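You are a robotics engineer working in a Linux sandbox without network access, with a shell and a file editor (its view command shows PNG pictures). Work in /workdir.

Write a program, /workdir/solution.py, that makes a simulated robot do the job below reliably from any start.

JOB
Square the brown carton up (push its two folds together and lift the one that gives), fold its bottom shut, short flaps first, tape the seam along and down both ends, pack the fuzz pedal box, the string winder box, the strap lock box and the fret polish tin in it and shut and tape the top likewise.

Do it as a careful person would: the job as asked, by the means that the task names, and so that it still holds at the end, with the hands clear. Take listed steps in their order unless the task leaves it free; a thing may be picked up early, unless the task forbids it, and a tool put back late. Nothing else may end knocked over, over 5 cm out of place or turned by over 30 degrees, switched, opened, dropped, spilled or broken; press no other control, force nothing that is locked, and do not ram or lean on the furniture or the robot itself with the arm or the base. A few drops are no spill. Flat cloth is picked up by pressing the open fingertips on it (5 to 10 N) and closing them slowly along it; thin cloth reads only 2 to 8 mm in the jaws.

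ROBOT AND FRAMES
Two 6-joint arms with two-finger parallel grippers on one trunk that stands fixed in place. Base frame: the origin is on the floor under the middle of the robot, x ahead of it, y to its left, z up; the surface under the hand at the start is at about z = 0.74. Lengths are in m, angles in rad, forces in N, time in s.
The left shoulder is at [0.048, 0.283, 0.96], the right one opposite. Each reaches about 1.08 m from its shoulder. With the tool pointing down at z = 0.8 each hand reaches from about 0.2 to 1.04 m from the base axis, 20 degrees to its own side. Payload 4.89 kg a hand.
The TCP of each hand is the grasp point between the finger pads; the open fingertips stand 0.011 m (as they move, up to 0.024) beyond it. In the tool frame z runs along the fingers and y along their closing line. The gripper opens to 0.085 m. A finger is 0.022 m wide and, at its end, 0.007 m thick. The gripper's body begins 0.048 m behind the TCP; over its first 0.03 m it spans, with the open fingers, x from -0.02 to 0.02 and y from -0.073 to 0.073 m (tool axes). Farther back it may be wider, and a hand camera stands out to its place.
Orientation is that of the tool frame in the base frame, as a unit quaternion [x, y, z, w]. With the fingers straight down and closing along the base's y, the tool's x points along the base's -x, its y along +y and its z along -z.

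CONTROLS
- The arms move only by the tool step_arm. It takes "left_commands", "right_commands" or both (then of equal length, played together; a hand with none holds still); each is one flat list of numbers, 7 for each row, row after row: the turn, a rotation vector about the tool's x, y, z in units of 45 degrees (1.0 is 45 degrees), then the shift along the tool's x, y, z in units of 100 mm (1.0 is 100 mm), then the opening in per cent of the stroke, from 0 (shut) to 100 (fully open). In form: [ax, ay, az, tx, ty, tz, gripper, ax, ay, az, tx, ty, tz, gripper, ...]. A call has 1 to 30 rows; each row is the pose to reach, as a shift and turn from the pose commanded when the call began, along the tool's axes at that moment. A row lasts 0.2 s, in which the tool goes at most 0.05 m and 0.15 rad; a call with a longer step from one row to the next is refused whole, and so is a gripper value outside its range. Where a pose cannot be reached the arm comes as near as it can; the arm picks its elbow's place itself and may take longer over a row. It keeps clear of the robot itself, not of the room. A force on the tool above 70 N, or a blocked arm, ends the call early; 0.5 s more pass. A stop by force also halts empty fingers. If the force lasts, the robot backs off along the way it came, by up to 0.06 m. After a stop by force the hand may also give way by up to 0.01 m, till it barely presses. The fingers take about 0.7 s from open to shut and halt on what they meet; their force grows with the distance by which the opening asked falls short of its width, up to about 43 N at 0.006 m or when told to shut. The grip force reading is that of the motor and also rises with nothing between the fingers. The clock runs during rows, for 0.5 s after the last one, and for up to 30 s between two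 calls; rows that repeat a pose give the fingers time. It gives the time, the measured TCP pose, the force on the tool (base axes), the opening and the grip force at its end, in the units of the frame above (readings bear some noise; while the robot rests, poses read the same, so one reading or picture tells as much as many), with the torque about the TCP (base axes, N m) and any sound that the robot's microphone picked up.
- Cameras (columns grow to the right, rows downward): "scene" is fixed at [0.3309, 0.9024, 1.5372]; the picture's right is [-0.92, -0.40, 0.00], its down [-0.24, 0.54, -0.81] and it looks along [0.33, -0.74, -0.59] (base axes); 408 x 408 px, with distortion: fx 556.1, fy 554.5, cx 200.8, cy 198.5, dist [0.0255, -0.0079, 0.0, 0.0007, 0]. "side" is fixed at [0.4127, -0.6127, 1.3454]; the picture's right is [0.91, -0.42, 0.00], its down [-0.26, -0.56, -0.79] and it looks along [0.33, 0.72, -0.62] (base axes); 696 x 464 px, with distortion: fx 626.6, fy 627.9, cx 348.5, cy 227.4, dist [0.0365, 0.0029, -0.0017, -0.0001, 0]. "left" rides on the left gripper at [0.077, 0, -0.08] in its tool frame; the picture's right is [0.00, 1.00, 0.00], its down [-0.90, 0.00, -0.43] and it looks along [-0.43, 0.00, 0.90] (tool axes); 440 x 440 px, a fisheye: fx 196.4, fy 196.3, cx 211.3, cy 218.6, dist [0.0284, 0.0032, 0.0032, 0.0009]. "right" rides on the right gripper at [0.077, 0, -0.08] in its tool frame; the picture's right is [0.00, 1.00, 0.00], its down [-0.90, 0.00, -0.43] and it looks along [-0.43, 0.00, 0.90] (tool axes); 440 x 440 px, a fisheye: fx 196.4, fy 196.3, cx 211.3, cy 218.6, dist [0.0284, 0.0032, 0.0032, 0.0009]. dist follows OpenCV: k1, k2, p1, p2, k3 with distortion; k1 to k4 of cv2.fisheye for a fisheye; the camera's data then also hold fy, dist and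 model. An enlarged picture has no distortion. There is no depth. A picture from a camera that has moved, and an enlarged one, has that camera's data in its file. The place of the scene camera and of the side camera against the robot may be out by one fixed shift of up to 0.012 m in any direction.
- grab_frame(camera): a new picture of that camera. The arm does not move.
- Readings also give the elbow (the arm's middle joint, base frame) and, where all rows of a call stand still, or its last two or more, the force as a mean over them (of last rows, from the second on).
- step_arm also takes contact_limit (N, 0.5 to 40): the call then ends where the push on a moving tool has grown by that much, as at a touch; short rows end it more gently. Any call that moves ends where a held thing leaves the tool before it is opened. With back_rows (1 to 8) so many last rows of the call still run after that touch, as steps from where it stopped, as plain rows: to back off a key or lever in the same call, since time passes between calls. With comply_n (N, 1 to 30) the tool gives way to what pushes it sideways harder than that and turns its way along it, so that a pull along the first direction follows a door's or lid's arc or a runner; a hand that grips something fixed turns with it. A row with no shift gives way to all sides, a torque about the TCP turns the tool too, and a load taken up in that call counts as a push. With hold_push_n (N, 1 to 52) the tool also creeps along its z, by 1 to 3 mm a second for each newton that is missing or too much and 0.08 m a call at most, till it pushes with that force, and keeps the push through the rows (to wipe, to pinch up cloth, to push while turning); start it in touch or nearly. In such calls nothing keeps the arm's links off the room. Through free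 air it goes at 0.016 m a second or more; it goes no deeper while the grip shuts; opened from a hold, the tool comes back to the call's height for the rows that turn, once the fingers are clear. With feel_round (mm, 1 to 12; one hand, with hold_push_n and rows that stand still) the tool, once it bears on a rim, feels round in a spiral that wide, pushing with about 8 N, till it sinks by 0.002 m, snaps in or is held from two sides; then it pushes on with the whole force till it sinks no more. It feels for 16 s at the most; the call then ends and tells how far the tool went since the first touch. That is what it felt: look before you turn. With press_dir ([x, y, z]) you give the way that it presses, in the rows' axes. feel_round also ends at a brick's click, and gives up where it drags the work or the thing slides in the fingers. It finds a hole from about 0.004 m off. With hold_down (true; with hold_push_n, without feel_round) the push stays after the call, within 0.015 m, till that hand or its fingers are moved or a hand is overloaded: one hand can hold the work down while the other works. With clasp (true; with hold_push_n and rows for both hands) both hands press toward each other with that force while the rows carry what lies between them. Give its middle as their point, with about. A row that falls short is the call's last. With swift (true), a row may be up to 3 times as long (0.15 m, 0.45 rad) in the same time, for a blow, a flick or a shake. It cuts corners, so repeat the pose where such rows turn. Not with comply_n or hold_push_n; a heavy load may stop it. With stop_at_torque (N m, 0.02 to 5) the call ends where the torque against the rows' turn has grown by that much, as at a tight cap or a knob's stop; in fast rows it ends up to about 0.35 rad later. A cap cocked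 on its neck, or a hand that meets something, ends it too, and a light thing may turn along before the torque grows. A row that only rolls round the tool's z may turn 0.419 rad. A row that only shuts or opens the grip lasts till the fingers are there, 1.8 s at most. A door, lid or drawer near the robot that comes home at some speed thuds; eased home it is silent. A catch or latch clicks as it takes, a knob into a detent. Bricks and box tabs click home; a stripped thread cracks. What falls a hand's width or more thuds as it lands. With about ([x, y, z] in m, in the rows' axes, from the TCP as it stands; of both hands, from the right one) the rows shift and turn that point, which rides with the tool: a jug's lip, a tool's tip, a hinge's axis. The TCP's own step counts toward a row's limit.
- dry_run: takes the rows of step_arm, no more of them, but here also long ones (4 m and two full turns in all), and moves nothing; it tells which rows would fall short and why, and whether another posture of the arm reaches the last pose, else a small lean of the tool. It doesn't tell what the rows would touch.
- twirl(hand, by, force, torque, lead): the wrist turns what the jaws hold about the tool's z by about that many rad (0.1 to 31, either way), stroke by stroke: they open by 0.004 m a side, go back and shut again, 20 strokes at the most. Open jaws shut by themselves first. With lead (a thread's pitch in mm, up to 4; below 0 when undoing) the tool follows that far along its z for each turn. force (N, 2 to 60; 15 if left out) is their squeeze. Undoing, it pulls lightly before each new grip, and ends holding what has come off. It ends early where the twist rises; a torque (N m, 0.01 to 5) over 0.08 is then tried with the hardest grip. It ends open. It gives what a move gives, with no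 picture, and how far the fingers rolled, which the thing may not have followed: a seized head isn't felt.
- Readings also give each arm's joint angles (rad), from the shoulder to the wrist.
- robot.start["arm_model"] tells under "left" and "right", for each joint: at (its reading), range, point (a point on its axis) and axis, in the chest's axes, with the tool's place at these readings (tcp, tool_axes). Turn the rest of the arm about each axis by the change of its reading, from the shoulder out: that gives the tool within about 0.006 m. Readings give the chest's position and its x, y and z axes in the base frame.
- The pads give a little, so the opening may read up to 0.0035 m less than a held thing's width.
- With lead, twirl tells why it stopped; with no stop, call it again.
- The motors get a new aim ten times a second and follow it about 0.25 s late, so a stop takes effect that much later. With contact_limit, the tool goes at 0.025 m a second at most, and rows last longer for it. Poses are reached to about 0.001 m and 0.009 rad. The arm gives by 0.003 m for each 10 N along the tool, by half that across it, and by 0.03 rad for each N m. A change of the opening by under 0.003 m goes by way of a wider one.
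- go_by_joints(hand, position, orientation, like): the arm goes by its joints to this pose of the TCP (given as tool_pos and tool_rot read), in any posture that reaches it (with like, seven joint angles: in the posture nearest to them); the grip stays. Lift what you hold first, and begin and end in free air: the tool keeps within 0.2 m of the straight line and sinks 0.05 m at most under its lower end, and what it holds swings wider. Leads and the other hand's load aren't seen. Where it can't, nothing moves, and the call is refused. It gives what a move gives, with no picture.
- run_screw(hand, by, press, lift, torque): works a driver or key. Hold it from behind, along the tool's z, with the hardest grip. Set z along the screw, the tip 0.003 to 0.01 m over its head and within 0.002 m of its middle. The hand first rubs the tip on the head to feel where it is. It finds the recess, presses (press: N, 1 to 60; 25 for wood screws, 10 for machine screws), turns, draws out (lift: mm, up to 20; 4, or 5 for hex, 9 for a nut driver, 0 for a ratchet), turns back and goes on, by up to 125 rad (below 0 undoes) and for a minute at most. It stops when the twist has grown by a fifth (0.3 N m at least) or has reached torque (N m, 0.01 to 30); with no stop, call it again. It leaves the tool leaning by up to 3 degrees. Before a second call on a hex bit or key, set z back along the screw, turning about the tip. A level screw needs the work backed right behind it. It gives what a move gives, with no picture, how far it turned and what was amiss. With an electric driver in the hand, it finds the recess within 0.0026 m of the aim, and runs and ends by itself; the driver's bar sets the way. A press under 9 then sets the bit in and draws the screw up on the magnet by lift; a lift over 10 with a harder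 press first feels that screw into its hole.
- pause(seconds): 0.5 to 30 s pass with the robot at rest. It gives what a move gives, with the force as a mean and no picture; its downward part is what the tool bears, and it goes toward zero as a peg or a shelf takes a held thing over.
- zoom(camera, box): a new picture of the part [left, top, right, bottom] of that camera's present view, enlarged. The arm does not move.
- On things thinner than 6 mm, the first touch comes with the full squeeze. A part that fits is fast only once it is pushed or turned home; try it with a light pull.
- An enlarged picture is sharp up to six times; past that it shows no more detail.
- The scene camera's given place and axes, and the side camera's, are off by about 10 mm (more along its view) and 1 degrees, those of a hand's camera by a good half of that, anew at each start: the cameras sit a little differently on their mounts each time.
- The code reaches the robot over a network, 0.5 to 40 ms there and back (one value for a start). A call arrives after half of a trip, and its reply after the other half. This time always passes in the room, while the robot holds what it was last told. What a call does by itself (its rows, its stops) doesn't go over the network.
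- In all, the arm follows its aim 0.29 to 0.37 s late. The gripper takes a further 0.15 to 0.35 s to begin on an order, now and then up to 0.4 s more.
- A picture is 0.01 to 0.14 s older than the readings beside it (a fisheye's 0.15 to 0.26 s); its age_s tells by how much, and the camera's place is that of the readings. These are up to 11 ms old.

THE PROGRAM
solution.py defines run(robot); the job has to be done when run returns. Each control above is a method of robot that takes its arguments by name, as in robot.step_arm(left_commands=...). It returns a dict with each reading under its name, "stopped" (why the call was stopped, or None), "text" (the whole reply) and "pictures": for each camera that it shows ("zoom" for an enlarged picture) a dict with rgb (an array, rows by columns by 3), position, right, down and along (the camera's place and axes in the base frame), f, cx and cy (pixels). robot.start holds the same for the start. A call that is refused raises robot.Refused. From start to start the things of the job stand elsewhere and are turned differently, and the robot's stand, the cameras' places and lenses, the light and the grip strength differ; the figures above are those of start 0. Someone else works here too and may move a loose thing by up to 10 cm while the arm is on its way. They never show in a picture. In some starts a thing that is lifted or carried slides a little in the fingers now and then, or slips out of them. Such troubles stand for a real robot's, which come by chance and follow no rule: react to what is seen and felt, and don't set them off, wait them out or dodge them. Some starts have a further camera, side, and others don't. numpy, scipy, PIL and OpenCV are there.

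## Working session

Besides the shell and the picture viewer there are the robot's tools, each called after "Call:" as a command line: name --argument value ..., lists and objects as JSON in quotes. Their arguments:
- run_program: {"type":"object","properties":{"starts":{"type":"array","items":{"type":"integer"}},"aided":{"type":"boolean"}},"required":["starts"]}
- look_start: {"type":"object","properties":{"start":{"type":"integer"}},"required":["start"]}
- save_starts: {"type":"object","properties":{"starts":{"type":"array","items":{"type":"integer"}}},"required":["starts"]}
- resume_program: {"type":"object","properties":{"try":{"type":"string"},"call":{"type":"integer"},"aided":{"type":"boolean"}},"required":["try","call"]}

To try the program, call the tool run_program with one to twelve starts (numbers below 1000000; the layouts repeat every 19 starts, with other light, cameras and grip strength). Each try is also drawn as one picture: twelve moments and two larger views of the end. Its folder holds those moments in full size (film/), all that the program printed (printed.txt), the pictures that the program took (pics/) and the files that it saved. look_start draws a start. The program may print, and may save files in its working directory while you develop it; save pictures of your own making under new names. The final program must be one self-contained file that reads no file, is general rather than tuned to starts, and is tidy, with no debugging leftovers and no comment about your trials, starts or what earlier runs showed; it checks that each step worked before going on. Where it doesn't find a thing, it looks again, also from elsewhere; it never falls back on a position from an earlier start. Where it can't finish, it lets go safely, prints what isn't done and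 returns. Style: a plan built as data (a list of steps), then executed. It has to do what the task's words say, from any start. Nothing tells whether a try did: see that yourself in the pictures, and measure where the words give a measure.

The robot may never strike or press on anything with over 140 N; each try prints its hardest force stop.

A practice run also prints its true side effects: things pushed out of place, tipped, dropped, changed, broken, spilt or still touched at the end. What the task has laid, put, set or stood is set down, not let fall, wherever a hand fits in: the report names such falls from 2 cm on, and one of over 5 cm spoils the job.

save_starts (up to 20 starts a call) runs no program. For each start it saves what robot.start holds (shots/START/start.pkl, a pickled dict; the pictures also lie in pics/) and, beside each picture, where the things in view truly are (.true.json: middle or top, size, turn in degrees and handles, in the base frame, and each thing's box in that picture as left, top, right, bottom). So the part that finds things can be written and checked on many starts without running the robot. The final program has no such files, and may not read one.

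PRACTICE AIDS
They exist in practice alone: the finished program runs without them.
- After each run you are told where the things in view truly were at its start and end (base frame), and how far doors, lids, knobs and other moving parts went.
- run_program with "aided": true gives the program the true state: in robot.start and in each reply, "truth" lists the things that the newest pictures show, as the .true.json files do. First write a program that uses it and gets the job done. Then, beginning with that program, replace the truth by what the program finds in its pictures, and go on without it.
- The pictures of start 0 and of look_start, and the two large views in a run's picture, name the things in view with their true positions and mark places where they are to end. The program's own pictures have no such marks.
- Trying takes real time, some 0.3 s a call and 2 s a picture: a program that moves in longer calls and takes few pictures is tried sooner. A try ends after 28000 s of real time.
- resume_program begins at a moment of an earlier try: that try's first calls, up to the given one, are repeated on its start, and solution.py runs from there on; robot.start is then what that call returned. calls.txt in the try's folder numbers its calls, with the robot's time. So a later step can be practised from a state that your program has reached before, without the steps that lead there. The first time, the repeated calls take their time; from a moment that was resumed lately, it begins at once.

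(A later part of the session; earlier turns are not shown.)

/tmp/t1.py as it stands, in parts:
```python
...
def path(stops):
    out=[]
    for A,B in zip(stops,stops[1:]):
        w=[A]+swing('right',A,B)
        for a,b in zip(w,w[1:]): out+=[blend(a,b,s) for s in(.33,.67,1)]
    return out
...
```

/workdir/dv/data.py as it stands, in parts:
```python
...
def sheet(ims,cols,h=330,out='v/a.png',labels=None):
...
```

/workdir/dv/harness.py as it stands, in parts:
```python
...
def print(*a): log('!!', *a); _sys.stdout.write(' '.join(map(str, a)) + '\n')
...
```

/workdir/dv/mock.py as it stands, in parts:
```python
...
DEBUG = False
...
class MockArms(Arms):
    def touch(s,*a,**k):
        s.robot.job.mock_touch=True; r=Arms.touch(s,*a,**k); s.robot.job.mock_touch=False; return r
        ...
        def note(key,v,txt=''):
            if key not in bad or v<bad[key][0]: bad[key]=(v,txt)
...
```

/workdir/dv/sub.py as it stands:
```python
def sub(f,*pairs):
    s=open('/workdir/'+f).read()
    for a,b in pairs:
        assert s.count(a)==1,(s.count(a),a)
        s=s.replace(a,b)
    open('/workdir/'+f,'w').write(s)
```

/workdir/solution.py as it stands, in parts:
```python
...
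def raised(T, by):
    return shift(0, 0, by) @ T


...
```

View /workdir/runs/077_start3014/film.png

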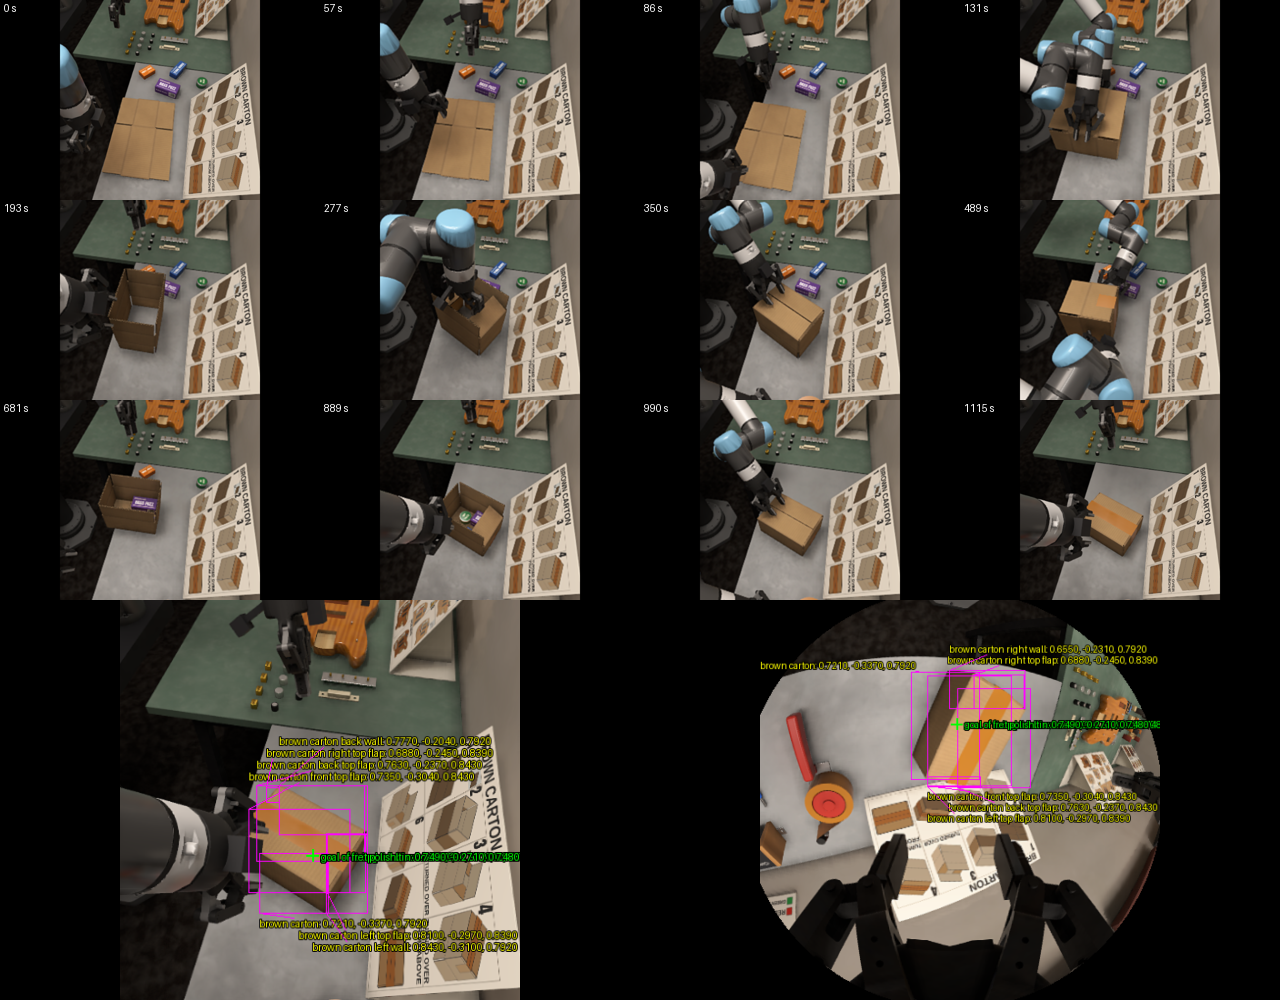

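```bash
cd /workdir && cat > /tmp/tp.py <<'EOF'
exec(open('/workdir/dv/data.py').read())
ims=[];lab=[]
for n in range(3012,3024):
    P=sorted(os.path.basename(p) for p in glob.glob(f'runs/077_start{n}/pics/*.png') if not os.path.basename(p).startswith('000'))
    ends=[P[i+1] for i in range(1,len(P)-1) if 'right' in P[i] and 'right' in P[i-1] and 'zoom' in P[i+1]]
    for e,t in zip(ends,('bottom','top')):
        ims.append(cv2.imread(f'runs/077_start{n}/pics/{e}')[...,::-1]); lab.append(f'{n} {t}')
    print(n,ends)
sheet(ims,6,250,labels=lab)
EOF
python3 /tmp/tp.py
python3 - <<'EOF'
for n in range(3012,3024):
    L=[l.split() for l in open(f'/workdir/runs/077_start{n}/calls.txt') if l[0].isdigit()]
    t=[float(l[1]) for l in L]; k=[l[3] for l in L]; out=[]
    i=0
    while i<len(L):
        j=i
        while j<len(L) and k[j]=='step_arm': j+=1
        if j-i>=10 and 195<int(L[i][0])<300: out.append((L[i][0],[round(t[m]-t[m-1],1) for m in range(i,j)]))
        i=j+1
    if n in (3012,3014,3016):
        for o in out: print(n,o)
EOF
```

```text
3012 ['187_zoom.png', '423_zoom.png']
3013 ['197_zoom.png', '432_zoom.png']
3014 ['188_zoom.png', '425_zoom.png']
3015 ['183_zoom.png', '423_zoom.png']
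3016 ['185_zoom.png', '424_zoom.png']
3017 ['188_zoom.png', '425_zoom.png']
3018 ['188_zoom.png', '433_zoom.png']
3019 ['186_zoom.png', '424_zoom.png']
3020 ['186_zoom.png', '422_zoom.png']
3021 ['186_zoom.png', '420_zoom.png']
3022 ['184_zoom.png', '418_zoom.png']
3023 ['186_zoom.png', '424_zoom.png']
3012 ('196', [3.5, 2.3, 1.5, 4.7, 6.1, 2.2, 1.9, 2.5, 2.7, 3.1, 4.8])
3012 ('222', [3.3, 2.5, 1.5, 4.7, 6.3, 2.1, 1.8, 2.3, 2.7, 3.1, 4.8])
3012 ('241', [3.3, 2.5, 1.5, 5.9, 6.5, 2.1, 1.9, 2.3, 2.7, 3.1, 6.7, 2.3])
3012 ('271', [3.5, 2.5, 1.5, 5.9, 6.5, 2.1, 1.9, 2.3, 2.7, 3.1, 6.7, 2.3])
3014 ('197', [3.4, 2.4, 1.4, 4.6, 6.1, 2.0, 1.7, 2.0, 2.6, 3.0, 4.6])
3014 ('223', [3.1, 2.2, 1.4, 5.8, 6.2, 2.0, 1.8, 2.2, 2.6, 3.0, 4.6])
3014 ('242', [3.1, 2.2, 1.4, 5.8, 6.6, 2.0, 1.9, 2.2, 2.6, 3.0, 6.7, 2.2])
3014 ('272', [3.3, 2.4, 1.4, 5.9, 6.0, 2.0, 1.0, 2.4, 2.6, 2.8, 6.6, 2.2])
3016 ('223', [3.3, 2.5, 1.5, 5.9, 5.9, 2.1, 1.9, 2.3, 2.7, 2.8, 4.7])
3016 ('241', [3.4, 2.5, 1.5, 6.7, 4.7, 6.7, 2.0, 2.0, 2.5, 2.7, 3.1, 6.6, 2.3])
3016 ('272', [3.4, 2.3, 1.5, 5.9, 6.3, 2.0, 1.9, 2.3, 2.6, 3.1, 6.7, 2.3])
```

View /workdir/v/a.png

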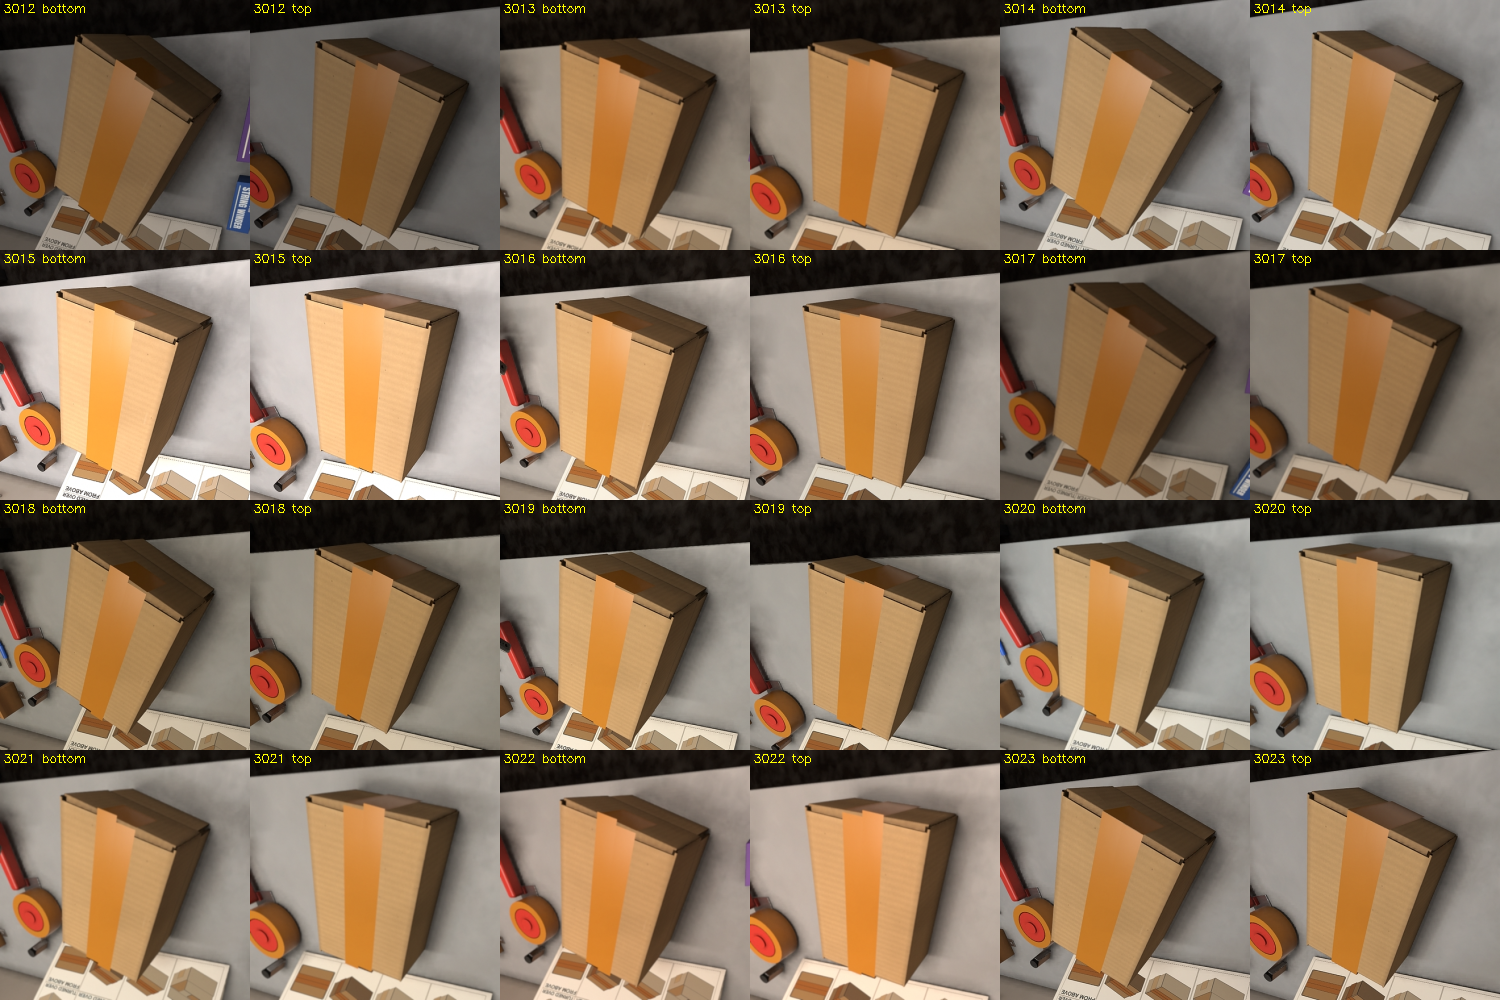

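```bash
cd /workdir && python3 - <<'EOF'
import re,glob,numpy as np
D=[]
for f in glob.glob('runs/073_*/log.txt'):
    L=open(f).read().split('\n')
    for i,l in enumerate(L):
        if ' pack:579 ' in l:
            nx=[m for m in L[i+1:i+4] if ' pack:580 ' in m]
            if nx:
                z=lambda s:int(re.search(r'l\(-?\d+,-?\d+,(\d+)\)',s)[1])
                D.append(z(l)-z(nx[0]))
print(sorted(D))
EOF
grep -n "way = self.lower" -A5 src/d_job.py
```

```text
[1, 7, 7, 7, 8, 8, 8, 8, 8, 9, 9, 9, 9, 9, 9, 9, 9, 9, 9, 9, 9, 9, 9, 9, 9, 10, 10, 10, 10, 10, 10, 10, 10, 10, 10, 10, 10, 11, 11, 11, 11, 11, 12, 12, 12, 12, 16]
578:        way = self.lower(way)
579-        arms.touch("left", raised(way[-1], -0.02), 2)
580-        arms.fingers("left", (width + 0.006) / STROKE)
581-        self.withdraw(way, item.tilt)
582-
583-    def lower(self, way):
```

```bash
cd /workdir && cat > /tmp/ed.py <<'EOF'
exec(open('/workdir/dv/sub.py').read())
sub('src/d_job.py',
 ('''        arms.touch("left", raised(way[-1], -0.02), 2)
''','''        for limit in (2, 5):        # a light touch well above the floor may be only a brush against the card
            arms.touch("left", raised(way[-1], -0.02), limit)
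            if arms.aim["left"][2, 3] < way[-1][2, 3] - 0.005:
                break
'''))
EOF
python3 /tmp/ed.py && ./mk && timeout 200 python3 dv/mock.py all 2>&1 | tail -5 | cut -c1-200; ./mk final && cp solution.py final_v8.py && rm -rf src_v8 && cp -r src src_v8; diff final_v7.py solution.py; grep -c "DEBUG\|note(\|open(\|truth" solution.py; python3 -c "import runpy;print(len(runpy.run_path('solution.py')['PLAN']),'steps')"
```

```text
   only partly in view strap lock box 0.875
calls 294 pics 68 time 1022.6000000000004
1430c1430,1433
<         arms.touch("left", raised(way[-1], -0.02), 2)
---
>         for limit in (2, 5):        # a light touch well above the floor may be only a brush against the card
>             arms.touch("left", raised(way[-1], -0.02), limit)
>             if arms.aim["left"][2, 3] < way[-1][2, 3] - 0.005:
>                 break
0
30 steps
```

Call:
run_program --starts '[3024,3025,3026,3027,3028,3029,3030,3031,3032,3033,3034,3035]' --aided false

```text
start 3024: the program ran to its end; ended at 1138 s after 377 calls; force stops 0; side effects: none; picture: runs/078_start3024/film.png
truly, at the start (base frame, m): brown carton middle [0.763, -0.08, 0.742], turned -90.0 degrees; fuzz pedal box middle [0.7, 0.09, 0.761], turned 0.0 degrees; brown carton inside top [0.718, -0.08, 0.813], turned -90.0 degrees; string winder box middle [0.815, 0.076, 0.755], turned -90.0 degrees; strap lock box middle [0.892, 0.174, 0.753], turned 130.0 degrees; fret polish tin middle [0.63, 0.202, 0.755], turned -30.0 degrees; bass knob middle [0.596, 0.305, 0.749], turned -90.0 degrees; bridge saddle middle [0.54, 0.305, 0.749], turned -90.0 degrees; bridge thumb nut middle [0.596, 0.36, 0.75], turned -90.0 degrees; bridge saddle middle [0.54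, 0.36, 0.749], turned -90.0 degrees; bass knob middle [0.652, 0.36, 0.749], turned -90.0 degrees; brown carton back bottom flap middle [0.677, -0.22, 0.751], turned to 0.0 degrees (shut 90.0, open 0.0); bridge thumb nut middle [0.596, 0.415, 0.75], turned -90.0 degrees; bridge saddle middle [0.54, 0.415, 0.749], turned -90.0 degrees; bass knob middle [0.652, 0.415, 0.749], turned -90.0 degrees; brown carton front bottom flap middle [0.677, -0.08, 0.742], turned to 0.0 degrees (shut 90.0, open 0.0)
truly, at the end (base frame, m): brown carton middle [0.716, -0.192, 0.792], turned 168.0 degrees; fuzz pedal box middle [0.775, -0.088, 0.768], turned -12.0 degrees; brown carton inside top [0.731, -0.122, 0.748], turned 168.0 degrees; string winder box middle [0.764, -0.161, 0.762], turned -12.0 degrees; strap lock box middle [0.667, -0.155, 0.76], turned 165.0 degrees; fret polish tin middle [0.689, -0.089, 0.762], turned -50.0 degrees; brown carton front top flap middle [0.724, -0.158, 0.843], turned to 90.1 degrees (shut 90.0, open 0.0); brown carton back top flap middle [0.733, -0.086, 0.843], turned to 90.3 degrees (shut 90.0, open 0.0); brown carton right top flap middle [0.664, -0.106, 0.839], turned to 90.0 degrees (shut 90.0, open 0.0); brown carton left top flap middle [0.793, -0.137, 0.839], turned to 90.0 degrees (shut 90.0, open 0.0); brown carton back wall middle [0.74, -0.051, 0.792], turned to 92.6 degrees (shut 90.0, open 0.0); brown carton right wall middle [0.629, -0.1, 0.792], turned to 87.4 degrees (shut 90.0, open 0.0); brown carton left wall middle [0.828, -0.143, 0.792], turned to 87.4 degrees (shut 90.0, open 0.0); brown carton front bottom flap middle [0.724, -0.158, 0.742], turned to 90.0 degrees (shut 90.0, open 0.0); brown carton back bottom flap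 middle [0.733, -0.086, 0.742], turned to 90.0 degrees (shut 90.0, open 0.0); red tape gun middle [0.808, -0.423, 0.769], turned 5.0 degrees
truly, parts that move: brown carton back bottom flap turns from 90 (shut) to 0 (open) degrees: 0 at the start, -1.4 to 90.4 on the way, 90 at the end; brown carton front bottom flap turns from 90 (shut) to 0 (open) degrees: 0 at the start, 0 to 90.3 on the way, 90 at the end; brown carton right bottom flap turns from 90 (shut) to 0 (open) degrees: -0 at the start, -0 to 113.8 on the way, 89.7 at the end; brown carton back wall turns from 90 (shut) to 0 (open) degrees: 178 at the start, 45.1 to 178 on the way, 92.6 at the end; brown carton right wall turns from 90 (shut) to 0 (open) degrees: 2 at the start, 2 to 134.9 on the way, 87.4 at the end; brown carton left wall turns from 90 (shut) to 0 (open) degrees: 2 at the start, 2 to 134.9 on the way, 87.4 at the end; brown carton left top flap turns from 90 (shut) to 0 (open) degrees: 0 at the start, -0.4 to 116.5 on the way, 90 at the end; brown carton left bottom flap turns from 90 (shut) to 0 (open) degrees: 0 at the start, 0 to 115 on the way, 89.7 at the end
The carton is packed, shut and taped.

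start 3025: the program ran to its end; ended at 1122 s after 373 calls; force stops 0; side effects: none; picture: runs/078_start3025/film.png
truly, at the start (base frame, m): brown carton middle [0.679, -0.085, 0.742], turned -76.0 degrees; fuzz pedal box middle [0.652, 0.091, 0.761], turned 162.0 degrees; brown carton inside top [0.636, -0.095, 0.813], turned -76.0 degrees; string winder box middle [0.819, 0.131, 0.755], turned -101.0 degrees; strap lock box middle [0.59, 0.22, 0.753], turned -123.0 degrees; fret polish tin middle [0.705, 0.182, 0.755], turned 10.0 degrees; brown carton back bottom flap middle [0.628, -0.241, 0.751], turned to 0.0 degrees (shut 90.0, open 0.0); bass knob middle [0.546, 0.305, 0.749], turned -90.0 degrees; brown carton right bottom flap middle [0.639, -0.269, 0.744], turned to -0.0 degrees (shut 90.0, open 0.0); bass knob middle [0.602, 0.36, 0.749], turned -90.0 degrees; bridge saddle middle [0.49, 0.305, 0.749], turned -90.0 degrees; bridge thumb nut middle [0.546, 0.36, 0.75], turned -90.0 degrees; bridge saddle middle [0.49, 0.36, 0.749], turned -90.0 degrees; brown carton back wall middle [0.712, -0.221, 0.751], turned to 178.0 degrees (shut 90.0, open 0.0); brown carton front bottom flap middle [0.595, -0.105, 0.742], turned to 0.0 degrees (shut 90.0, open 0.0); bass knob middle [0.602, 0.415, 0.749], turned -90.0 degrees
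truly, at the end (base frame, m): brown carton middle [0.657, -0.203, 0.792], turned 163.0 degrees; fuzz pedal box middle [0.726, -0.104, 0.768], turned 163.0 degrees; brown carton inside top [0.677, -0.134, 0.748], turned 163.0 degrees; string winder box middle [0.706, -0.176, 0.762], turned 162.0 degrees; strap lock box middle [0.608, -0.16, 0.76], turned 159.0 degrees; fret polish tin middle [0.643, -0.099, 0.762], turned -54.0 degrees; brown carton back top flap middle [0.682, -0.098, 0.843], turned to 90.3 degrees (shut 90.0, open 0.0); brown carton front top flap middle [0.667, -0.169, 0.843], turned to 90.2 degrees (shut 90.0, open 0.0); brown carton right top flap middle [0.611, -0.113, 0.839], turned to 90.0 degrees (shut 90.0, open 0.0); brown carton left top flap middle [0.737, -0.153, 0.839], turned to 90.0 degrees (shut 90.0, open 0.0); brown carton back wall middle [0.692, -0.064, 0.792], turned to 92.5 degrees (shut 90.0, open 0.0); brown carton right wall middle [0.577, -0.104, 0.792], turned to 87.5 degrees (shut 90.0, open 0.0); brown carton left wall middle [0.772, -0.162, 0.792], turned to 87.5 degrees (shut 90.0, open 0.0); brown carton back bottom flap middle [0.682, -0.098, 0.742], turned to 90.0 degrees (shut 90.0, open 0.0); brown carton front bottom flap middle [0.667, -0.169, 0.742], turned to 90.0 degrees (shut 90.0, open 0.0); brown carton right bottom flap middle [0.611, -0.113, 0.745], turned to 89.7 degrees (shut 90.0, open 0.0)
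truly, parts that move: brown carton back bottom flap turns from 90 (shut) to 0 (open) degrees: 0 at the start, -1.4 to 90.3 on the way, 90 at the end; brown carton right bottom flap turns from 90 (shut) to 0 (open) degrees: -0 at the start, -0.1 to 114.3 on the way, 89.7 at the end; brown carton back wall turns from 90 (shut) to 0 (open) degrees: 178 at the start, 45.3 to 178 on the way, 92.5 at the end; brown carton front bottom flap turns from 90 (shut) to 0 (open) degrees: 0 at the start, 0 to 90.3 on the way, 90 at the end; brown carton right wall turns from 90 (shut) to 0 (open) degrees: 2 at the start, 2 to 134.7 on the way, 87.5 at the end; brown carton right top flap turns from 90 (shut) to 0 (open) degrees: -0 at the start, -0 to 119.3 on the way, 90 at the end; brown carton back top flap turns from 90 (shut) to 0 (open) degrees: 0 at the start, -1.4 to 90.4 on the way, 90.3 at the end; brown carton left top flap turns from 90 (shut) to 0 (open) degrees: 0 at the start, 0 to 116.7 on the way, 90 at the end
The carton is packed, shut and taped.

start 3026: the program ran to its end; ended at 1115 s after 377 calls; force stops 0; side effects: none; picture: runs/078_start3026/film.png
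truly, at the start (base frame, m): brown carton middle [0.763, -0.08, 0.742], turned -90.0 degrees; fuzz pedal box middle [0.7, 0.09, 0.761], turned 0.0 degrees; brown carton inside top [0.718, -0.08, 0.813], turned -90.0 degrees; string winder box middle [0.897, 0.135, 0.755], turned -77.0 degrees; strap lock box middle [0.703, 0.228, 0.753], turned 76.0 degrees; fret polish tin middle [0.808, 0.146, 0.755], turned -55.0 degrees; brown carton back bottom flap middle [0.677, -0.22, 0.751], turned to 0.0 degrees (shut 90.0, open 0.0); brown carton right bottom flap middle [0.681, -0.25, 0.744], turned to -0.0 degrees (shut 90.0, open 0.0); brown carton back wall middle [0.763, -0.22, 0.751], turned to 178.0 degrees (shut 90.0, open 0.0); brown carton right wall middle [0.763, -0.25, 0.744], turned to 2.0 degrees (shut 90.0, open 0.0); bass knob middle [0.596, 0.305, 0.749], turned -90.0 degrees; brown carton back top flap middle [0.849, -0.22, 0.751], turned to 0.0 degrees (shut 90.0, open 0.0); brown carton right top flap middle [0.845, -0.25, 0.744], turned to -0.0 degrees (shut 90.0, open 0.0); bridge saddle middle [0.54, 0.305, 0.749], turned -90.0 degrees; bridge thumb nut middle [0.596, 0.36, 0.75], turned -90.0 degrees; red tape gun middle [0.809, -0.423, 0.769], turned 5.0 degrees
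truly, at the end (base frame, m): brown carton middle [0.719, -0.187, 0.792], turned 168.0 degrees; fuzz pedal box middle [0.778, -0.083, 0.768], turned -12.0 degrees; brown carton inside top [0.735, -0.117, 0.748], turned 168.0 degrees; string winder box middle [0.762, -0.155, 0.762], turned -11.0 degrees; strap lock box middle [0.666, -0.15, 0.76], turned -12.0 degrees; fret polish tin middle [0.693, -0.084, 0.762], turned -42.0 degrees; brown carton front top flap middle [0.727, -0.152, 0.843], turned to 90.2 degrees (shut 90.0, open 0.0); brown carton back top flap middle [0.737, -0.081, 0.843], turned to 90.3 degrees (shut 90.0, open 0.0); brown carton right top flap middle [0.667, -0.101, 0.839], turned to 89.9 degrees (shut 90.0, open 0.0); brown carton left top flap middle [0.796, -0.132, 0.839], turned to 89.9 degrees (shut 90.0, open 0.0); brown carton back wall middle [0.744, -0.046, 0.792], turned to 92.4 degrees (shut 90.0, open 0.0); brown carton right wall middle [0.632, -0.095, 0.792], turned to 87.6 degrees (shut 90.0, open 0.0); brown carton left wall middle [0.831, -0.138, 0.792], turned to 87.6 degrees (shut 90.0, open 0.0); brown carton front bottom flap middle [0.727, -0.152, 0.742], turned to 90.0 degrees (shut 90.0, open 0.0); brown carton back bottom flap middle [0.737, -0.081, 0.742], turned to 90.0 degrees (shut 90.0, open 0.0); red tape gun middle [0.807, -0.423, 0.769], turned 5.0 degrees
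truly, parts that move: brown carton back bottom flap turns from 90 (shut) to 0 (open) degrees: 0 at the start, -1.4 to 90.3 on the way, 90 at the end; brown carton right bottom flap turns from 90 (shut) to 0 (open) degrees: -0 at the start, -0.1 to 112.6 on the way, 89.7 at the end; brown carton back wall turns from 90 (shut) to 0 (open) degrees: 178 at the start, 45 to 178 on the way, 92.4 at the end; brown carton right wall turns from 90 (shut) to 0 (open) degrees: 2 at the start, 2 to 135 on the way, 87.6 at the end; brown carton back top flap turns from 90 (shut) to 0 (open) degrees: 0 at the start, -0.7 to 90.4 on the way, 90.3 at the end; brown carton right top flap turns from 90 (shut) to 0 (open) degrees: -0 at the start, -0.9 to 116.8 on the way, 89.9 at the end; brown carton left wall turns from 90 (shut) to 0 (open) degrees: 2 at the start, 2 to 135 on the way, 87.6 at the end; brown carton left top flap turns from 90 (shut) to 0 (open) degrees: 0 at the start, -0.2 to 116.8 on the way, 89.9 at the end
The carton is packed, shut and taped.

start 3027: the program ran to its end; ended at 1134 s after 374 calls; force stops 0; side effects: none; picture: runs/078_start3027/film.png
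truly, at the start (base frame, m): fuzz pedal box middle [0.75, 0.04, 0.761], turned 0.0 degrees; brown carton inside top [0.768, -0.13, 0.813], turned -90.0 degrees; string winder box middle [0.921, 0.155, 0.755], turned 74.0 degrees; strap lock box middle [0.736, 0.175, 0.753], turned -157.0 degrees; fret polish tin middle [0.84, 0.125, 0.755], turned -90.0 degrees; bass knob middle [0.702, 0.365, 0.749], turned -90.0 degrees; bass knob middle [0.702, 0.31, 0.749], turned -90.0 degrees; bridge thumb nut middle [0.646, 0.365, 0.75], turned -90.0 degrees; bass knob middle [0.702, 0.42, 0.749], turned -90.0 degrees; bridge thumb nut middle [0.646, 0.31, 0.75], turned -90.0 degrees; bridge thumb nut middle [0.646, 0.42, 0.75], turned -90.0 degrees; thumb rest middle [0.81, 0.335, 0.749], turned 0.0 degrees; bridge saddle middle [0.59, 0.365, 0.749], turned -90.0 degrees; bass knob middle [0.646, 0.255, 0.749], turned -90.0 degrees; bridge saddle middle [0.59, 0.31, 0.749], turned -90.0 degrees; bridge saddle middle [0.59, 0.42, 0.749], turned -90.0 degrees
truly, at the end (base frame, m): brown carton middle [0.769, -0.233, 0.792], turned 168.0 degrees; fuzz pedal box middle [0.827, -0.129, 0.768], turned -12.0 degrees; brown carton inside top [0.783, -0.163, 0.748], turned 168.0 degrees; string winder box middle [0.813, -0.202, 0.762], turned -12.0 degrees; strap lock box middle [0.719, -0.196, 0.76], turned 166.0 degrees; fret polish tin middle [0.742, -0.13, 0.762], turned -103.0 degrees; brown carton front top flap middle [0.776, -0.198, 0.843], turned to 90.2 degrees (shut 90.0, open 0.0); brown carton back top flap middle [0.785, -0.127, 0.843], turned to 90.3 degrees (shut 90.0, open 0.0); brown carton right top flap middle [0.716, -0.148, 0.839], turned to 89.9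 degrees (shut 90.0, open 0.0); brown carton left top flap middle [0.845, -0.177, 0.839], turned to 89.9 degrees (shut 90.0, open 0.0); brown carton back wall middle [0.792, -0.092, 0.792], turned to 92.5 degrees (shut 90.0, open 0.0); brown carton right wall middle [0.681, -0.142, 0.792], turned to 87.5 degrees (shut 90.0, open 0.0); brown carton left wall middle [0.88, -0.183, 0.792], turned to 87.5 degrees (shut 90.0, open 0.0); brown carton front bottom flap middle [0.776, -0.198, 0.742], turned to 90.0 degrees (shut 90.0, open 0.0); brown carton back bottom flap middle [0.785, -0.127, 0.742], turned to 90.0 degrees (shut 90.0, open 0.0); red tape gun middle [0.858, -0.473, 0.769], turned 6.0 degrees
truly, parts that move: brown carton back bottom flap turns from 90 (shut) to 0 (open) degrees: 0 at the start, -1.4 to 90.3 on the way, 90 at the end; brown carton right bottom flap turns from 90 (shut) to 0 (open) degrees: -0 at the start, -0 to 112.8 on the way, 89.7 at the end; brown carton back wall turns from 90 (shut) to 0 (open) degrees: 178 at the start, 45 to 178 on the way, 92.5 at the end; brown carton right wall turns from 90 (shut) to 0 (open) degrees: 2 at the start, 2 to 135 on the way, 87.5 at the end; brown carton left wall turns from 90 (shut) to 0 (open) degrees: 2 at the start, 2 to 135 on the way, 87.5 at the end; brown carton left top flap turns from 90 (shut) to 0 (open) degrees: 0 at the start, -0.1 to 116.1 on the way, 89.9 at the end; brown carton right top flap turns from 90 (shut) to 0 (open) degrees: -0 at the start, -0 to 118.7 on the way, 89.9 at the end; brown carton left bottom flap turns from 90 (shut) to 0 (open) degrees: 0 at the start, 0 to 114.9 on the way, 89.7 at the end
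The carton is packed, shut and taped.

start 3028: the program ran to its end; ended at 1170 s after 391 calls; force stops 0; side effects: none; picture: runs/078_start3028/film.png
truly, at the start (base frame, m): brown carton middle [0.698, -0.035, 0.742], turned -105.0 degrees; fuzz pedal box middle [0.632, 0.159, 0.761], turned -98.0 degrees; brown carton inside top [0.655, -0.023, 0.813], turned -105.0 degrees; string winder box middle [0.868, 0.226, 0.755], turned -4.0 degrees; strap lock box middle [0.717, 0.165, 0.753], turned 72.0 degrees; fret polish tin middle [0.759, 0.255, 0.755], turned -179.0 degrees; bass knob middle [0.602, 0.41, 0.749], turned -90.0 degrees; bass knob middle [0.602, 0.465, 0.749], turned -90.0 degrees; bridge thumb nut middle [0.546, 0.41, 0.75], turned -90.0 degrees; thumb rest middle [0.71, 0.435, 0.749], turned 0.0 degrees; bridge thumb nut middle [0.546, 0.465, 0.75], turned -90.0 degrees; bass knob middle [0.602, 0.52, 0.749], turned -90.0 degrees; brown carton back wall middle [0.662, -0.17, 0.751], turned to 178.0 degrees (shut 90.0, open 0.0); bass knob middle [0.546, 0.355, 0.749], turned -90.0 degrees; brown carton right wall middle [0.654, -0.199, 0.744], turned to 2.0 degrees (shut 90.0, open 0.0); bridge thumb nut middle [0.546, 0.52, 0.75], turned -90.0 degrees
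truly, at the end (base frame, m): brown carton middle [0.657, -0.144, 0.792], turned 168.0 degrees; fuzz pedal box middle [0.715, -0.04, 0.768], turned -12.0 degrees; brown carton inside top [0.671, -0.074, 0.748], turned 168.0 degrees; string winder box middle [0.7, -0.112, 0.762], turned -14.0 degrees; strap lock box middle [0.601, -0.107, 0.76], turned -12.0 degrees; fret polish tin middle [0.629, -0.041, 0.762], turned 135.0 degrees; brown carton front top flap middle [0.664, -0.109, 0.843], turned to 90.2 degrees (shut 90.0, open 0.0); brown carton back top flap middle [0.673, -0.037, 0.843], turned to 90.3 degrees (shut 90.0, open 0.0); brown carton right top flap middle [0.604, -0.059, 0.839], turned to 89.9 degrees (shut 90.0, open 0.0); brown carton left top flap middle [0.733, -0.088, 0.839], turned to 89.9 degrees (shut 90.0, open 0.0); brown carton back wall middle [0.681, -0.003, 0.792], turned to 92.2 degrees (shut 90.0, open 0.0); brown carton right wall middle [0.569, -0.053, 0.792], turned to 87.8 degrees (shut 90.0, open 0.0); brown carton left wall middle [0.768, -0.094, 0.792], turned to 87.8 degrees (shut 90.0, open 0.0); brown carton front bottom flap middle [0.664, -0.109, 0.742], turned to 90.0 degrees (shut 90.0, open 0.0); brown carton back bottom flap middle [0.673, -0.037, 0.742], turned to 90.0 degrees (shut 90.0, open 0.0); brown carton left bottom flap middle [0.733, -0.088, 0.745], turned to 89.7 degrees (shut 90.0, open 0.0)
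truly, parts that move: brown carton back wall turns from 90 (shut) to 0 (open) degrees: 178 at the start, 45 to 178 on the way, 92.2 at the end; brown carton right wall turns from 90 (shut) to 0 (open) degrees: 2 at the start, 2 to 135 on the way, 87.8 at the end; brown carton right top flap turns from 90 (shut) to 0 (open) degrees: -0 at the start, -0.2 to 118.6 on the way, 89.9 at the end; brown carton left bottom flap turns from 90 (shut) to 0 (open) degrees: 0 at the start, 0 to 113.8 on the way, 89.7 at the end; brown carton back top flap turns from 90 (shut) to 0 (open) degrees: 0 at the start, -1.5 to 90.4 on the way, 90.3 at the end; brown carton right bottom flap turns from 90 (shut) to 0 (open) degrees: -0 at the start, -0 to 113.9 on the way, 89.7 at the end; brown carton left wall turns from 90 (shut) to 0 (open) degrees: 2 at the start, 2 to 135 on the way, 87.8 at the end; brown carton back bottom flap turns from 90 (shut) to 0 (open) degrees: 0 at the start, -1.4 to 90.3 on the way, 90 at the end
pack the fuzz pedal box: what the left hand held slipped out
The carton is packed, shut and taped.

start 3029: the program ran to its end; ended at 1168 s after 391 calls; force stops 0; side effects: none; picture: runs/078_start3029/film.png
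truly, at the start (base frame, m): brown carton middle [0.763, -0.209, 0.742], turned -99.0 degrees; fuzz pedal box middle [0.66, -0.024, 0.761], turned -156.0 degrees; brown carton inside top [0.719, -0.202, 0.813], turned -99.0 degrees; string winder box middle [0.801, 0.066, 0.755], turned -163.0 degrees; strap lock box middle [0.703, 0.119, 0.753], turned -81.0 degrees; fret polish tin middle [0.914, 0.08, 0.755], turned 33.0 degrees; brown carton back bottom flap middle [0.656, -0.334, 0.751], turned to 0.0 degrees (shut 90.0, open 0.0); brown carton back wall middle [0.741, -0.347, 0.751], turned to 178.0 degrees (shut 90.0, open 0.0); brown carton right wall middle [0.736, -0.377, 0.744], turned to 2.0 degrees (shut 90.0, open 0.0); bass knob middle [0.652, 0.26, 0.749], turned -90.0 degrees; bridge thumb nut middle [0.596, 0.26, 0.75], turned -90.0 degrees; bass knob middle [0.596, 0.205, 0.749], turned -90.0 degrees; brown carton front bottom flap middle [0.678, -0.196, 0.742], turned to 0.0 degrees (shut 90.0, open 0.0); bass knob middle [0.652, 0.315, 0.749], turned -90.0 degrees; bridge thumb nut middle [0.596, 0.315, 0.75], turned -90.0 degrees; bridge saddle middle [0.54, 0.205, 0.749], turned -90.0 degrees
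truly, at the end (base frame, m): brown carton middle [0.701, -0.31, 0.792], turned 158.0 degrees; fuzz pedal box middle [0.774, -0.217, 0.768], turned 158.0 degrees; brown carton inside top [0.728, -0.244, 0.748], turned 158.0 degrees; string winder box middle [0.752, -0.288, 0.762], turned 158.0 degrees; strap lock box middle [0.656, -0.265, 0.76], turned -22.0 degrees; fret polish tin middle [0.692, -0.202, 0.762], turned 5.0 degrees; brown carton front top flap middle [0.714, -0.277, 0.843], turned to 90.2 degrees (shut 90.0, open 0.0); brown carton back top flap middle [0.737, -0.208, 0.843], turned to 90.3 degrees (shut 90.0, open 0.0); brown carton right top flap middle [0.665, -0.216, 0.839], turned to 89.9 degrees (shut 90.0, open 0.0); brown carton left top flap middle [0.786, -0.269, 0.839], turned to 89.9 degrees (shut 90.0, open 0.0); brown carton back wall middle [0.75, -0.175, 0.792], turned to 92.4 degrees (shut 90.0, open 0.0); brown carton right wall middle [0.631, -0.204, 0.792], turned to 87.6 degrees (shut 90.0, open 0.0); brown carton left wall middle [0.82, -0.282, 0.792], turned to 87.6 degrees (shut 90.0, open 0.0); brown carton front bottom flap middle [0.714, -0.277, 0.742], turned to 90.0 degrees (shut 90.0, open 0.0); brown carton back bottom flap middle [0.737, -0.208, 0.742], turned to 90.0 degrees (shut 90.0, open 0.0); brown carton left bottom flap middle [0.786, -0.269, 0.745], turned to 89.7 degrees (shut 90.0, open 0.0)
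truly, parts that move: brown carton back bottom flap turns from 90 (shut) to 0 (open) degrees: 0 at the start, -1.4 to 90.3 on the way, 90 at the end; brown carton back wall turns from 90 (shut) to 0 (open) degrees: 178 at the start, 45 to 178 on the way, 92.4 at the end; brown carton right wall turns from 90 (shut) to 0 (open) degrees: 2 at the start, 2 to 135 on the way, 87.6 at the end; brown carton front bottom flap turns from 90 (shut) to 0 (open) degrees: 0 at the start, -0.1 to 90.3 on the way, 90 at the end; brown carton left bottom flap turns from 90 (shut) to 0 (open) degrees: 0 at the start, 0 to 115.2 on the way, 89.7 at the end; brown carton left wall turns from 90 (shut) to 0 (open) degrees: 2 at the start, 2 to 135 on the way, 87.6 at the end; brown carton right top flap turns from 90 (shut) to 0 (open) degrees: -0 at the start, -0 to 118.3 on the way, 89.9 at the end; brown carton back top flap turns from 90 (shut) to 0 (open) degrees: 0 at the start, -0.6 to 90.4 on the way, 90.3 at the end
pack the fret polish tin: what the left hand held slipped out
The carton is packed, shut and taped.

start 3030: the program ran to its end; ended at 1141 s after 377 calls; force stops 0; side effects: none; picture: runs/078_start3030/film.png
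truly, at the start (base frame, m): brown carton middle [0.763, -0.13, 0.742], turned -90.0 degrees; fuzz pedal box middle [0.708, 0.059, 0.761], turned 159.0 degrees; brown carton inside top [0.718, -0.13, 0.813], turned -90.0 degrees; string winder box middle [0.858, 0.059, 0.755], turned 167.0 degrees; strap lock box middle [0.644, 0.187, 0.753], turned 117.0 degrees; fret polish tin middle [0.834, 0.167, 0.755], turned 97.0 degrees; bridge thumb nut middle [0.596, 0.31, 0.75], turned -90.0 degrees; bass knob middle [0.596, 0.255, 0.749], turned -90.0 degrees; bridge saddle middle [0.54, 0.31, 0.749], turned -90.0 degrees; bridge thumb nut middle [0.596, 0.365, 0.75], turned -90.0 degrees; bass knob middle [0.652, 0.31, 0.749], turned -90.0 degrees; bridge saddle middle [0.54, 0.255, 0.749], turned -90.0 degrees; bridge saddle middle [0.54, 0.365, 0.749], turned -90.0 degrees; bass knob middle [0.652, 0.365, 0.749], turned -90.0 degrees; bridge thumb nut middle [0.596, 0.42, 0.75], turned -90.0 degrees; bridge saddle middle [0.54, 0.42, 0.749], turned -90.0 degrees
truly, at the end (base frame, m): brown carton middle [0.707, -0.24, 0.792], turned 163.0 degrees; fuzz pedal box middle [0.775, -0.143, 0.768], turned 163.0 degrees; brown carton inside top [0.728, -0.172, 0.748], turned 163.0 degrees; string winder box middle [0.754, -0.214, 0.762], turned 162.0 degrees; strap lock box middle [0.655, -0.199, 0.76], turned 163.0 degrees; fret polish tin middle [0.689, -0.135, 0.762], turned 61.0 degrees; brown carton front top flap middle [0.717, -0.206, 0.843], turned to 90.2 degrees (shut 90.0, open 0.0); brown carton back top flap middle [0.733, -0.135, 0.843], turned to 90.3 degrees (shut 90.0, open 0.0); brown carton right top flap middle [0.662, -0.15, 0.839], turned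 to 90.0 degrees (shut 90.0, open 0.0); brown carton left top flap middle [0.788, -0.191, 0.839], turned to 90.0 degrees (shut 90.0, open 0.0); brown carton back wall middle [0.743, -0.101, 0.792], turned to 92.5 degrees (shut 90.0, open 0.0); brown carton right wall middle [0.628, -0.141, 0.792], turned to 87.5 degrees (shut 90.0, open 0.0); brown carton left wall middle [0.823, -0.2, 0.792], turned to 87.5 degrees (shut 90.0, open 0.0); brown carton front bottom flap middle [0.717, -0.206, 0.742], turned to 90.0 degrees (shut 90.0, open 0.0); brown carton back bottom flap middle [0.733, -0.135, 0.742], turned to 90.0 degrees (shut 90.0, open 0.0); red tape gun middle [0.807, -0.472, 0.769], turned 5.0 degrees
truly, parts that move: brown carton back bottom flap turns from 90 (shut) to 0 (open) degrees: 0 at the start, -1.4 to 90.3 on the way, 90 at the end; brown carton right bottom flap turns from 90 (shut) to 0 (open) degrees: -0 at the start, -0 to 114.5 on the way, 89.7 at the end; brown carton back wall turns from 90 (shut) to 0 (open) degrees: 178 at the start, 45.2 to 178 on the way, 92.5 at the end; brown carton right wall turns from 90 (shut) to 0 (open) degrees: 2 at the start, 2 to 134.8 on the way, 87.5 at the end; brown carton left wall turns from 90 (shut) to 0 (open) degrees: 2 at the start, 2 to 134.8 on the way, 87.5 at the end; brown carton left bottom flap turns from 90 (shut) to 0 (open) degrees: 0 at the start, 0 to 113.8 on the way, 89.7 at the end; brown carton left top flap turns from 90 (shut) to 0 (open) degrees: 0 at the start, 0 to 115.3 on the way, 90 at the end; brown carton right top flap turns from 90 (shut) to 0 (open) degrees: -0 at the start, -0 to 119.7 on the way, 90 at the end
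The carton is packed, shut and taped.

start 3031: the program ran to its end; ended at 1118 s after 375 calls; force stops 0; side effects: none; picture: runs/078_start3031/film.png
truly, at the start (base frame, m): brown carton middle [0.713, -0.18, 0.742], turned -90.0 degrees; fuzz pedal box middle [0.65, -0.01, 0.761], turned 0.0 degrees; brown carton inside top [0.668, -0.18, 0.813], turned -90.0 degrees; string winder box middle [0.79, -0.01, 0.755], turned 0.0 degrees; strap lock box middle [0.639, 0.146, 0.753], turned -157.0 degrees; fret polish tin middle [0.819, 0.099, 0.755], turned 24.0 degrees; brown carton back bottom flap middle [0.627, -0.32, 0.751], turned to 0.0 degrees (shut 90.0, open 0.0); brown carton right bottom flap middle [0.631, -0.35, 0.744], turned to -0.0 degrees (shut 90.0, open 0.0); brown carton back wall middle [0.713, -0.32, 0.751], turned to 178.0 degrees (shut 90.0, open 0.0); brown carton right wall middle [0.713, -0.35, 0.744], turned to 2.0 degrees (shut 90.0, open 0.0); brown carton back top flap middle [0.799, -0.32, 0.751], turned to 0.0 degrees (shut 90.0, open 0.0); red tape gun middle [0.759, -0.523, 0.769], turned 5.0 degrees; brown carton front bottom flap middle [0.627, -0.18, 0.742], turned to 0.0 degrees (shut 90.0, open 0.0); bass knob middle [0.602, 0.26, 0.749], turned -90.0 degrees; brown carton left bottom flap middle [0.631, -0.15, 0.748], turned to 0.0 degrees (shut 90.0, open 0.0); bass knob middle [0.546, 0.205, 0.749], turned -90.0 degrees
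truly, at the end (base frame, m): brown carton middle [0.653, -0.265, 0.792], turned 158.0 degrees; fuzz pedal box middle [0.728, -0.173, 0.768], turned -23.0 degrees; brown carton inside top [0.68, -0.199, 0.748], turned 158.0 degrees; string winder box middle [0.702, -0.242, 0.762], turned -22.0 degrees; strap lock box middle [0.611, -0.22, 0.76], turned 158.0 degrees; fret polish tin middle [0.648, -0.159, 0.762], turned -6.0 degrees; brown carton front top flap middle [0.666, -0.232, 0.843], turned to 90.1 degrees (shut 90.0, open 0.0); brown carton back top flap middle [0.689, -0.163, 0.843], turned to 90.3 degrees (shut 90.0, open 0.0); brown carton right top flap middle [0.617, -0.171, 0.839], turned to 90.0 degrees (shut 90.0, open 0.0); brown carton left top flap middle [0.738, -0.224, 0.839], turned to 90.0 degrees (shut 90.0, open 0.0); brown carton back wall middle [0.702, -0.13, 0.792], turned to 92.3 degrees (shut 90.0, open 0.0); brown carton right wall middle [0.583, -0.159, 0.792], turned to 87.7 degrees (shut 90.0, open 0.0); brown carton left wall middle [0.772, -0.236, 0.792], turned to 87.7 degrees (shut 90.0, open 0.0); brown carton front bottom flap middle [0.666, -0.232, 0.742], turned to 90.0 degrees (shut 90.0, open 0.0); brown carton right bottom flap middle [0.617, -0.171, 0.745], turned to 89.7 degrees (shut 90.0, open 0.0); brown carton back bottom flap middle [0.689, -0.163, 0.742], turned to 90.0 degrees (shut 90.0, open 0.0)
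truly, parts that move: brown carton back bottom flap turns from 90 (shut) to 0 (open) degrees: 0 at the start, -1.4 to 90.4 on the way, 90 at the end; brown carton right bottom flap turns from 90 (shut) to 0 (open) degrees: -0 at the start, -0.1 to 114.1 on the way, 89.7 at the end; brown carton back wall turns from 90 (shut) to 0 (open) degrees: 178 at the start, 45 to 178 on the way, 92.3 at the end; brown carton right wall turns from 90 (shut) to 0 (open) degrees: 2 at the start, 2 to 135 on the way, 87.7 at the end; brown carton back top flap turns from 90 (shut) to 0 (open) degrees: 0 at the start, -1.5 to 90.4 on the way, 90.3 at the end; brown carton front bottom flap turns from 90 (shut) to 0 (open) degrees: 0 at the start, -0.4 to 90.3 on the way, 90 at the end; brown carton left bottom flap turns from 90 (shut) to 0 (open) degrees: 0 at the start, 0 to 114.3 on the way, 89.7 at the end; brown carton left wall turns from 90 (shut) to 0 (open) degrees: 2 at the start, 2 to 135 on the way, 87.7 at the end
The carton is packed, shut and taped.

start 3032: the program ran to its end; ended at 1238 s after 414 calls; force stops 0; side effects: none; picture: runs/078_start3032/film.png
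truly, at the start (base frame, m): brown carton middle [0.763, -0.13, 0.742], turned -90.0 degrees; fuzz pedal box middle [0.7, 0.04, 0.761], turned 0.0 degrees; brown carton inside top [0.718, -0.13, 0.813], turned -90.0 degrees; string winder box middle [0.89, 0.11, 0.755], turned 7.0 degrees; strap lock box middle [0.647, 0.175, 0.753], turned 95.0 degrees; fret polish tin middle [0.768, 0.154, 0.755], turned 144.0 degrees; bass knob middle [0.596, 0.255, 0.749], turned -90.0 degrees; bridge saddle middle [0.54, 0.255, 0.749], turned -90.0 degrees; bridge thumb nut middle [0.596, 0.31, 0.75], turned -90.0 degrees; bridge saddle middle [0.54, 0.31, 0.749], turned -90.0 degrees; bass knob middle [0.652, 0.31, 0.749], turned -90.0 degrees; bridge thumb nut middle [0.596, 0.365, 0.75], turned -90.0 degrees; bridge saddle middle [0.54, 0.365, 0.749], turned -90.0 degrees; bass knob middle [0.652, 0.365, 0.749], turned -90.0 degrees; bridge thumb nut middle [0.596, 0.42, 0.75], turned -90.0 degrees; bridge saddle middle [0.54, 0.42, 0.749], turned -90.0 degrees
truly, at the end (base frame, m): brown carton middle [0.721, -0.233, 0.792], turned 168.0 degrees; fuzz pedal box middle [0.782, -0.129, 0.768], turned -12.0 degrees; brown carton inside top [0.736, -0.163, 0.748], turned 168.0 degrees; string winder box middle [0.766, -0.202, 0.762], turned -13.0 degrees; strap lock box middle [0.669, -0.194, 0.76], turned -16.0 degrees; fret polish tin middle [0.693, -0.129, 0.762], turned 121.0 degrees; brown carton back top flap middle [0.738, -0.126, 0.843], turned to 90.3 degrees (shut 90.0, open 0.0); brown carton front top flap middle [0.728, -0.198, 0.843], turned to 90.2 degrees (shut 90.0, open 0.0); brown carton right top flap middle [0.669, -0.147, 0.839], turned to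 90.0 degrees (shut 90.0, open 0.0); brown carton left top flap middle [0.798, -0.178, 0.839], turned to 90.0 degrees (shut 90.0, open 0.0); brown carton back wall middle [0.746, -0.092, 0.792], turned to 92.5 degrees (shut 90.0, open 0.0); brown carton right wall middle [0.634, -0.141, 0.792], turned to 87.5 degrees (shut 90.0, open 0.0); brown carton left wall middle [0.833, -0.184, 0.792], turned to 87.5 degrees (shut 90.0, open 0.0); brown carton back bottom flap middle [0.738, -0.126, 0.742], turned to 90.0 degrees (shut 90.0, open 0.0); brown carton front bottom flap middle [0.728, -0.198, 0.742], turned to 90.0 degrees (shut 90.0, open 0.0); brown carton right bottom flap middle [0.669, -0.147, 0.745], turned to 89.7 degrees (shut 90.0, open 0.0)
truly, parts that move: brown carton back bottom flap turns from 90 (shut) to 0 (open) degrees: 0 at the start, -1.4 to 90.4 on the way, 90 at the end; brown carton right bottom flap turns from 90 (shut) to 0 (open) degrees: -0 at the start, -0 to 113.9 on the way, 89.7 at the end; brown carton back wall turns from 90 (shut) to 0 (open) degrees: 178 at the start, 45.8 to 178 on the way, 92.5 at the end; brown carton right wall turns from 90 (shut) to 0 (open) degrees: 2 at the start, 2 to 134.2 on the way, 87.5 at the end; brown carton front bottom flap turns from 90 (shut) to 0 (open) degrees: 0 at the start, 0 to 90.3 on the way, 90 at the end; brown carton left wall turns from 90 (shut) to 0 (open) degrees: 2 at the start, 2 to 134.2 on the way, 87.5 at the end; brown carton left top flap turns from 90 (shut) to 0 (open) degrees: 0 at the start, -0.2 to 115.8 on the way, 90 at the end; brown carton right top flap turns from 90 (shut) to 0 (open) degrees: -0 at the start, -0 to 118.4 on the way, 90 at the end
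pack the fuzz pedal box: what the left hand held slipped out
pack the string winder box: what the left hand held slipped out
The carton is packed, shut and taped.

start 3033: the program ran to its end; ended at 1151 s after 386 calls; force stops 0; side effects: none; picture: runs/078_start3033/film.png
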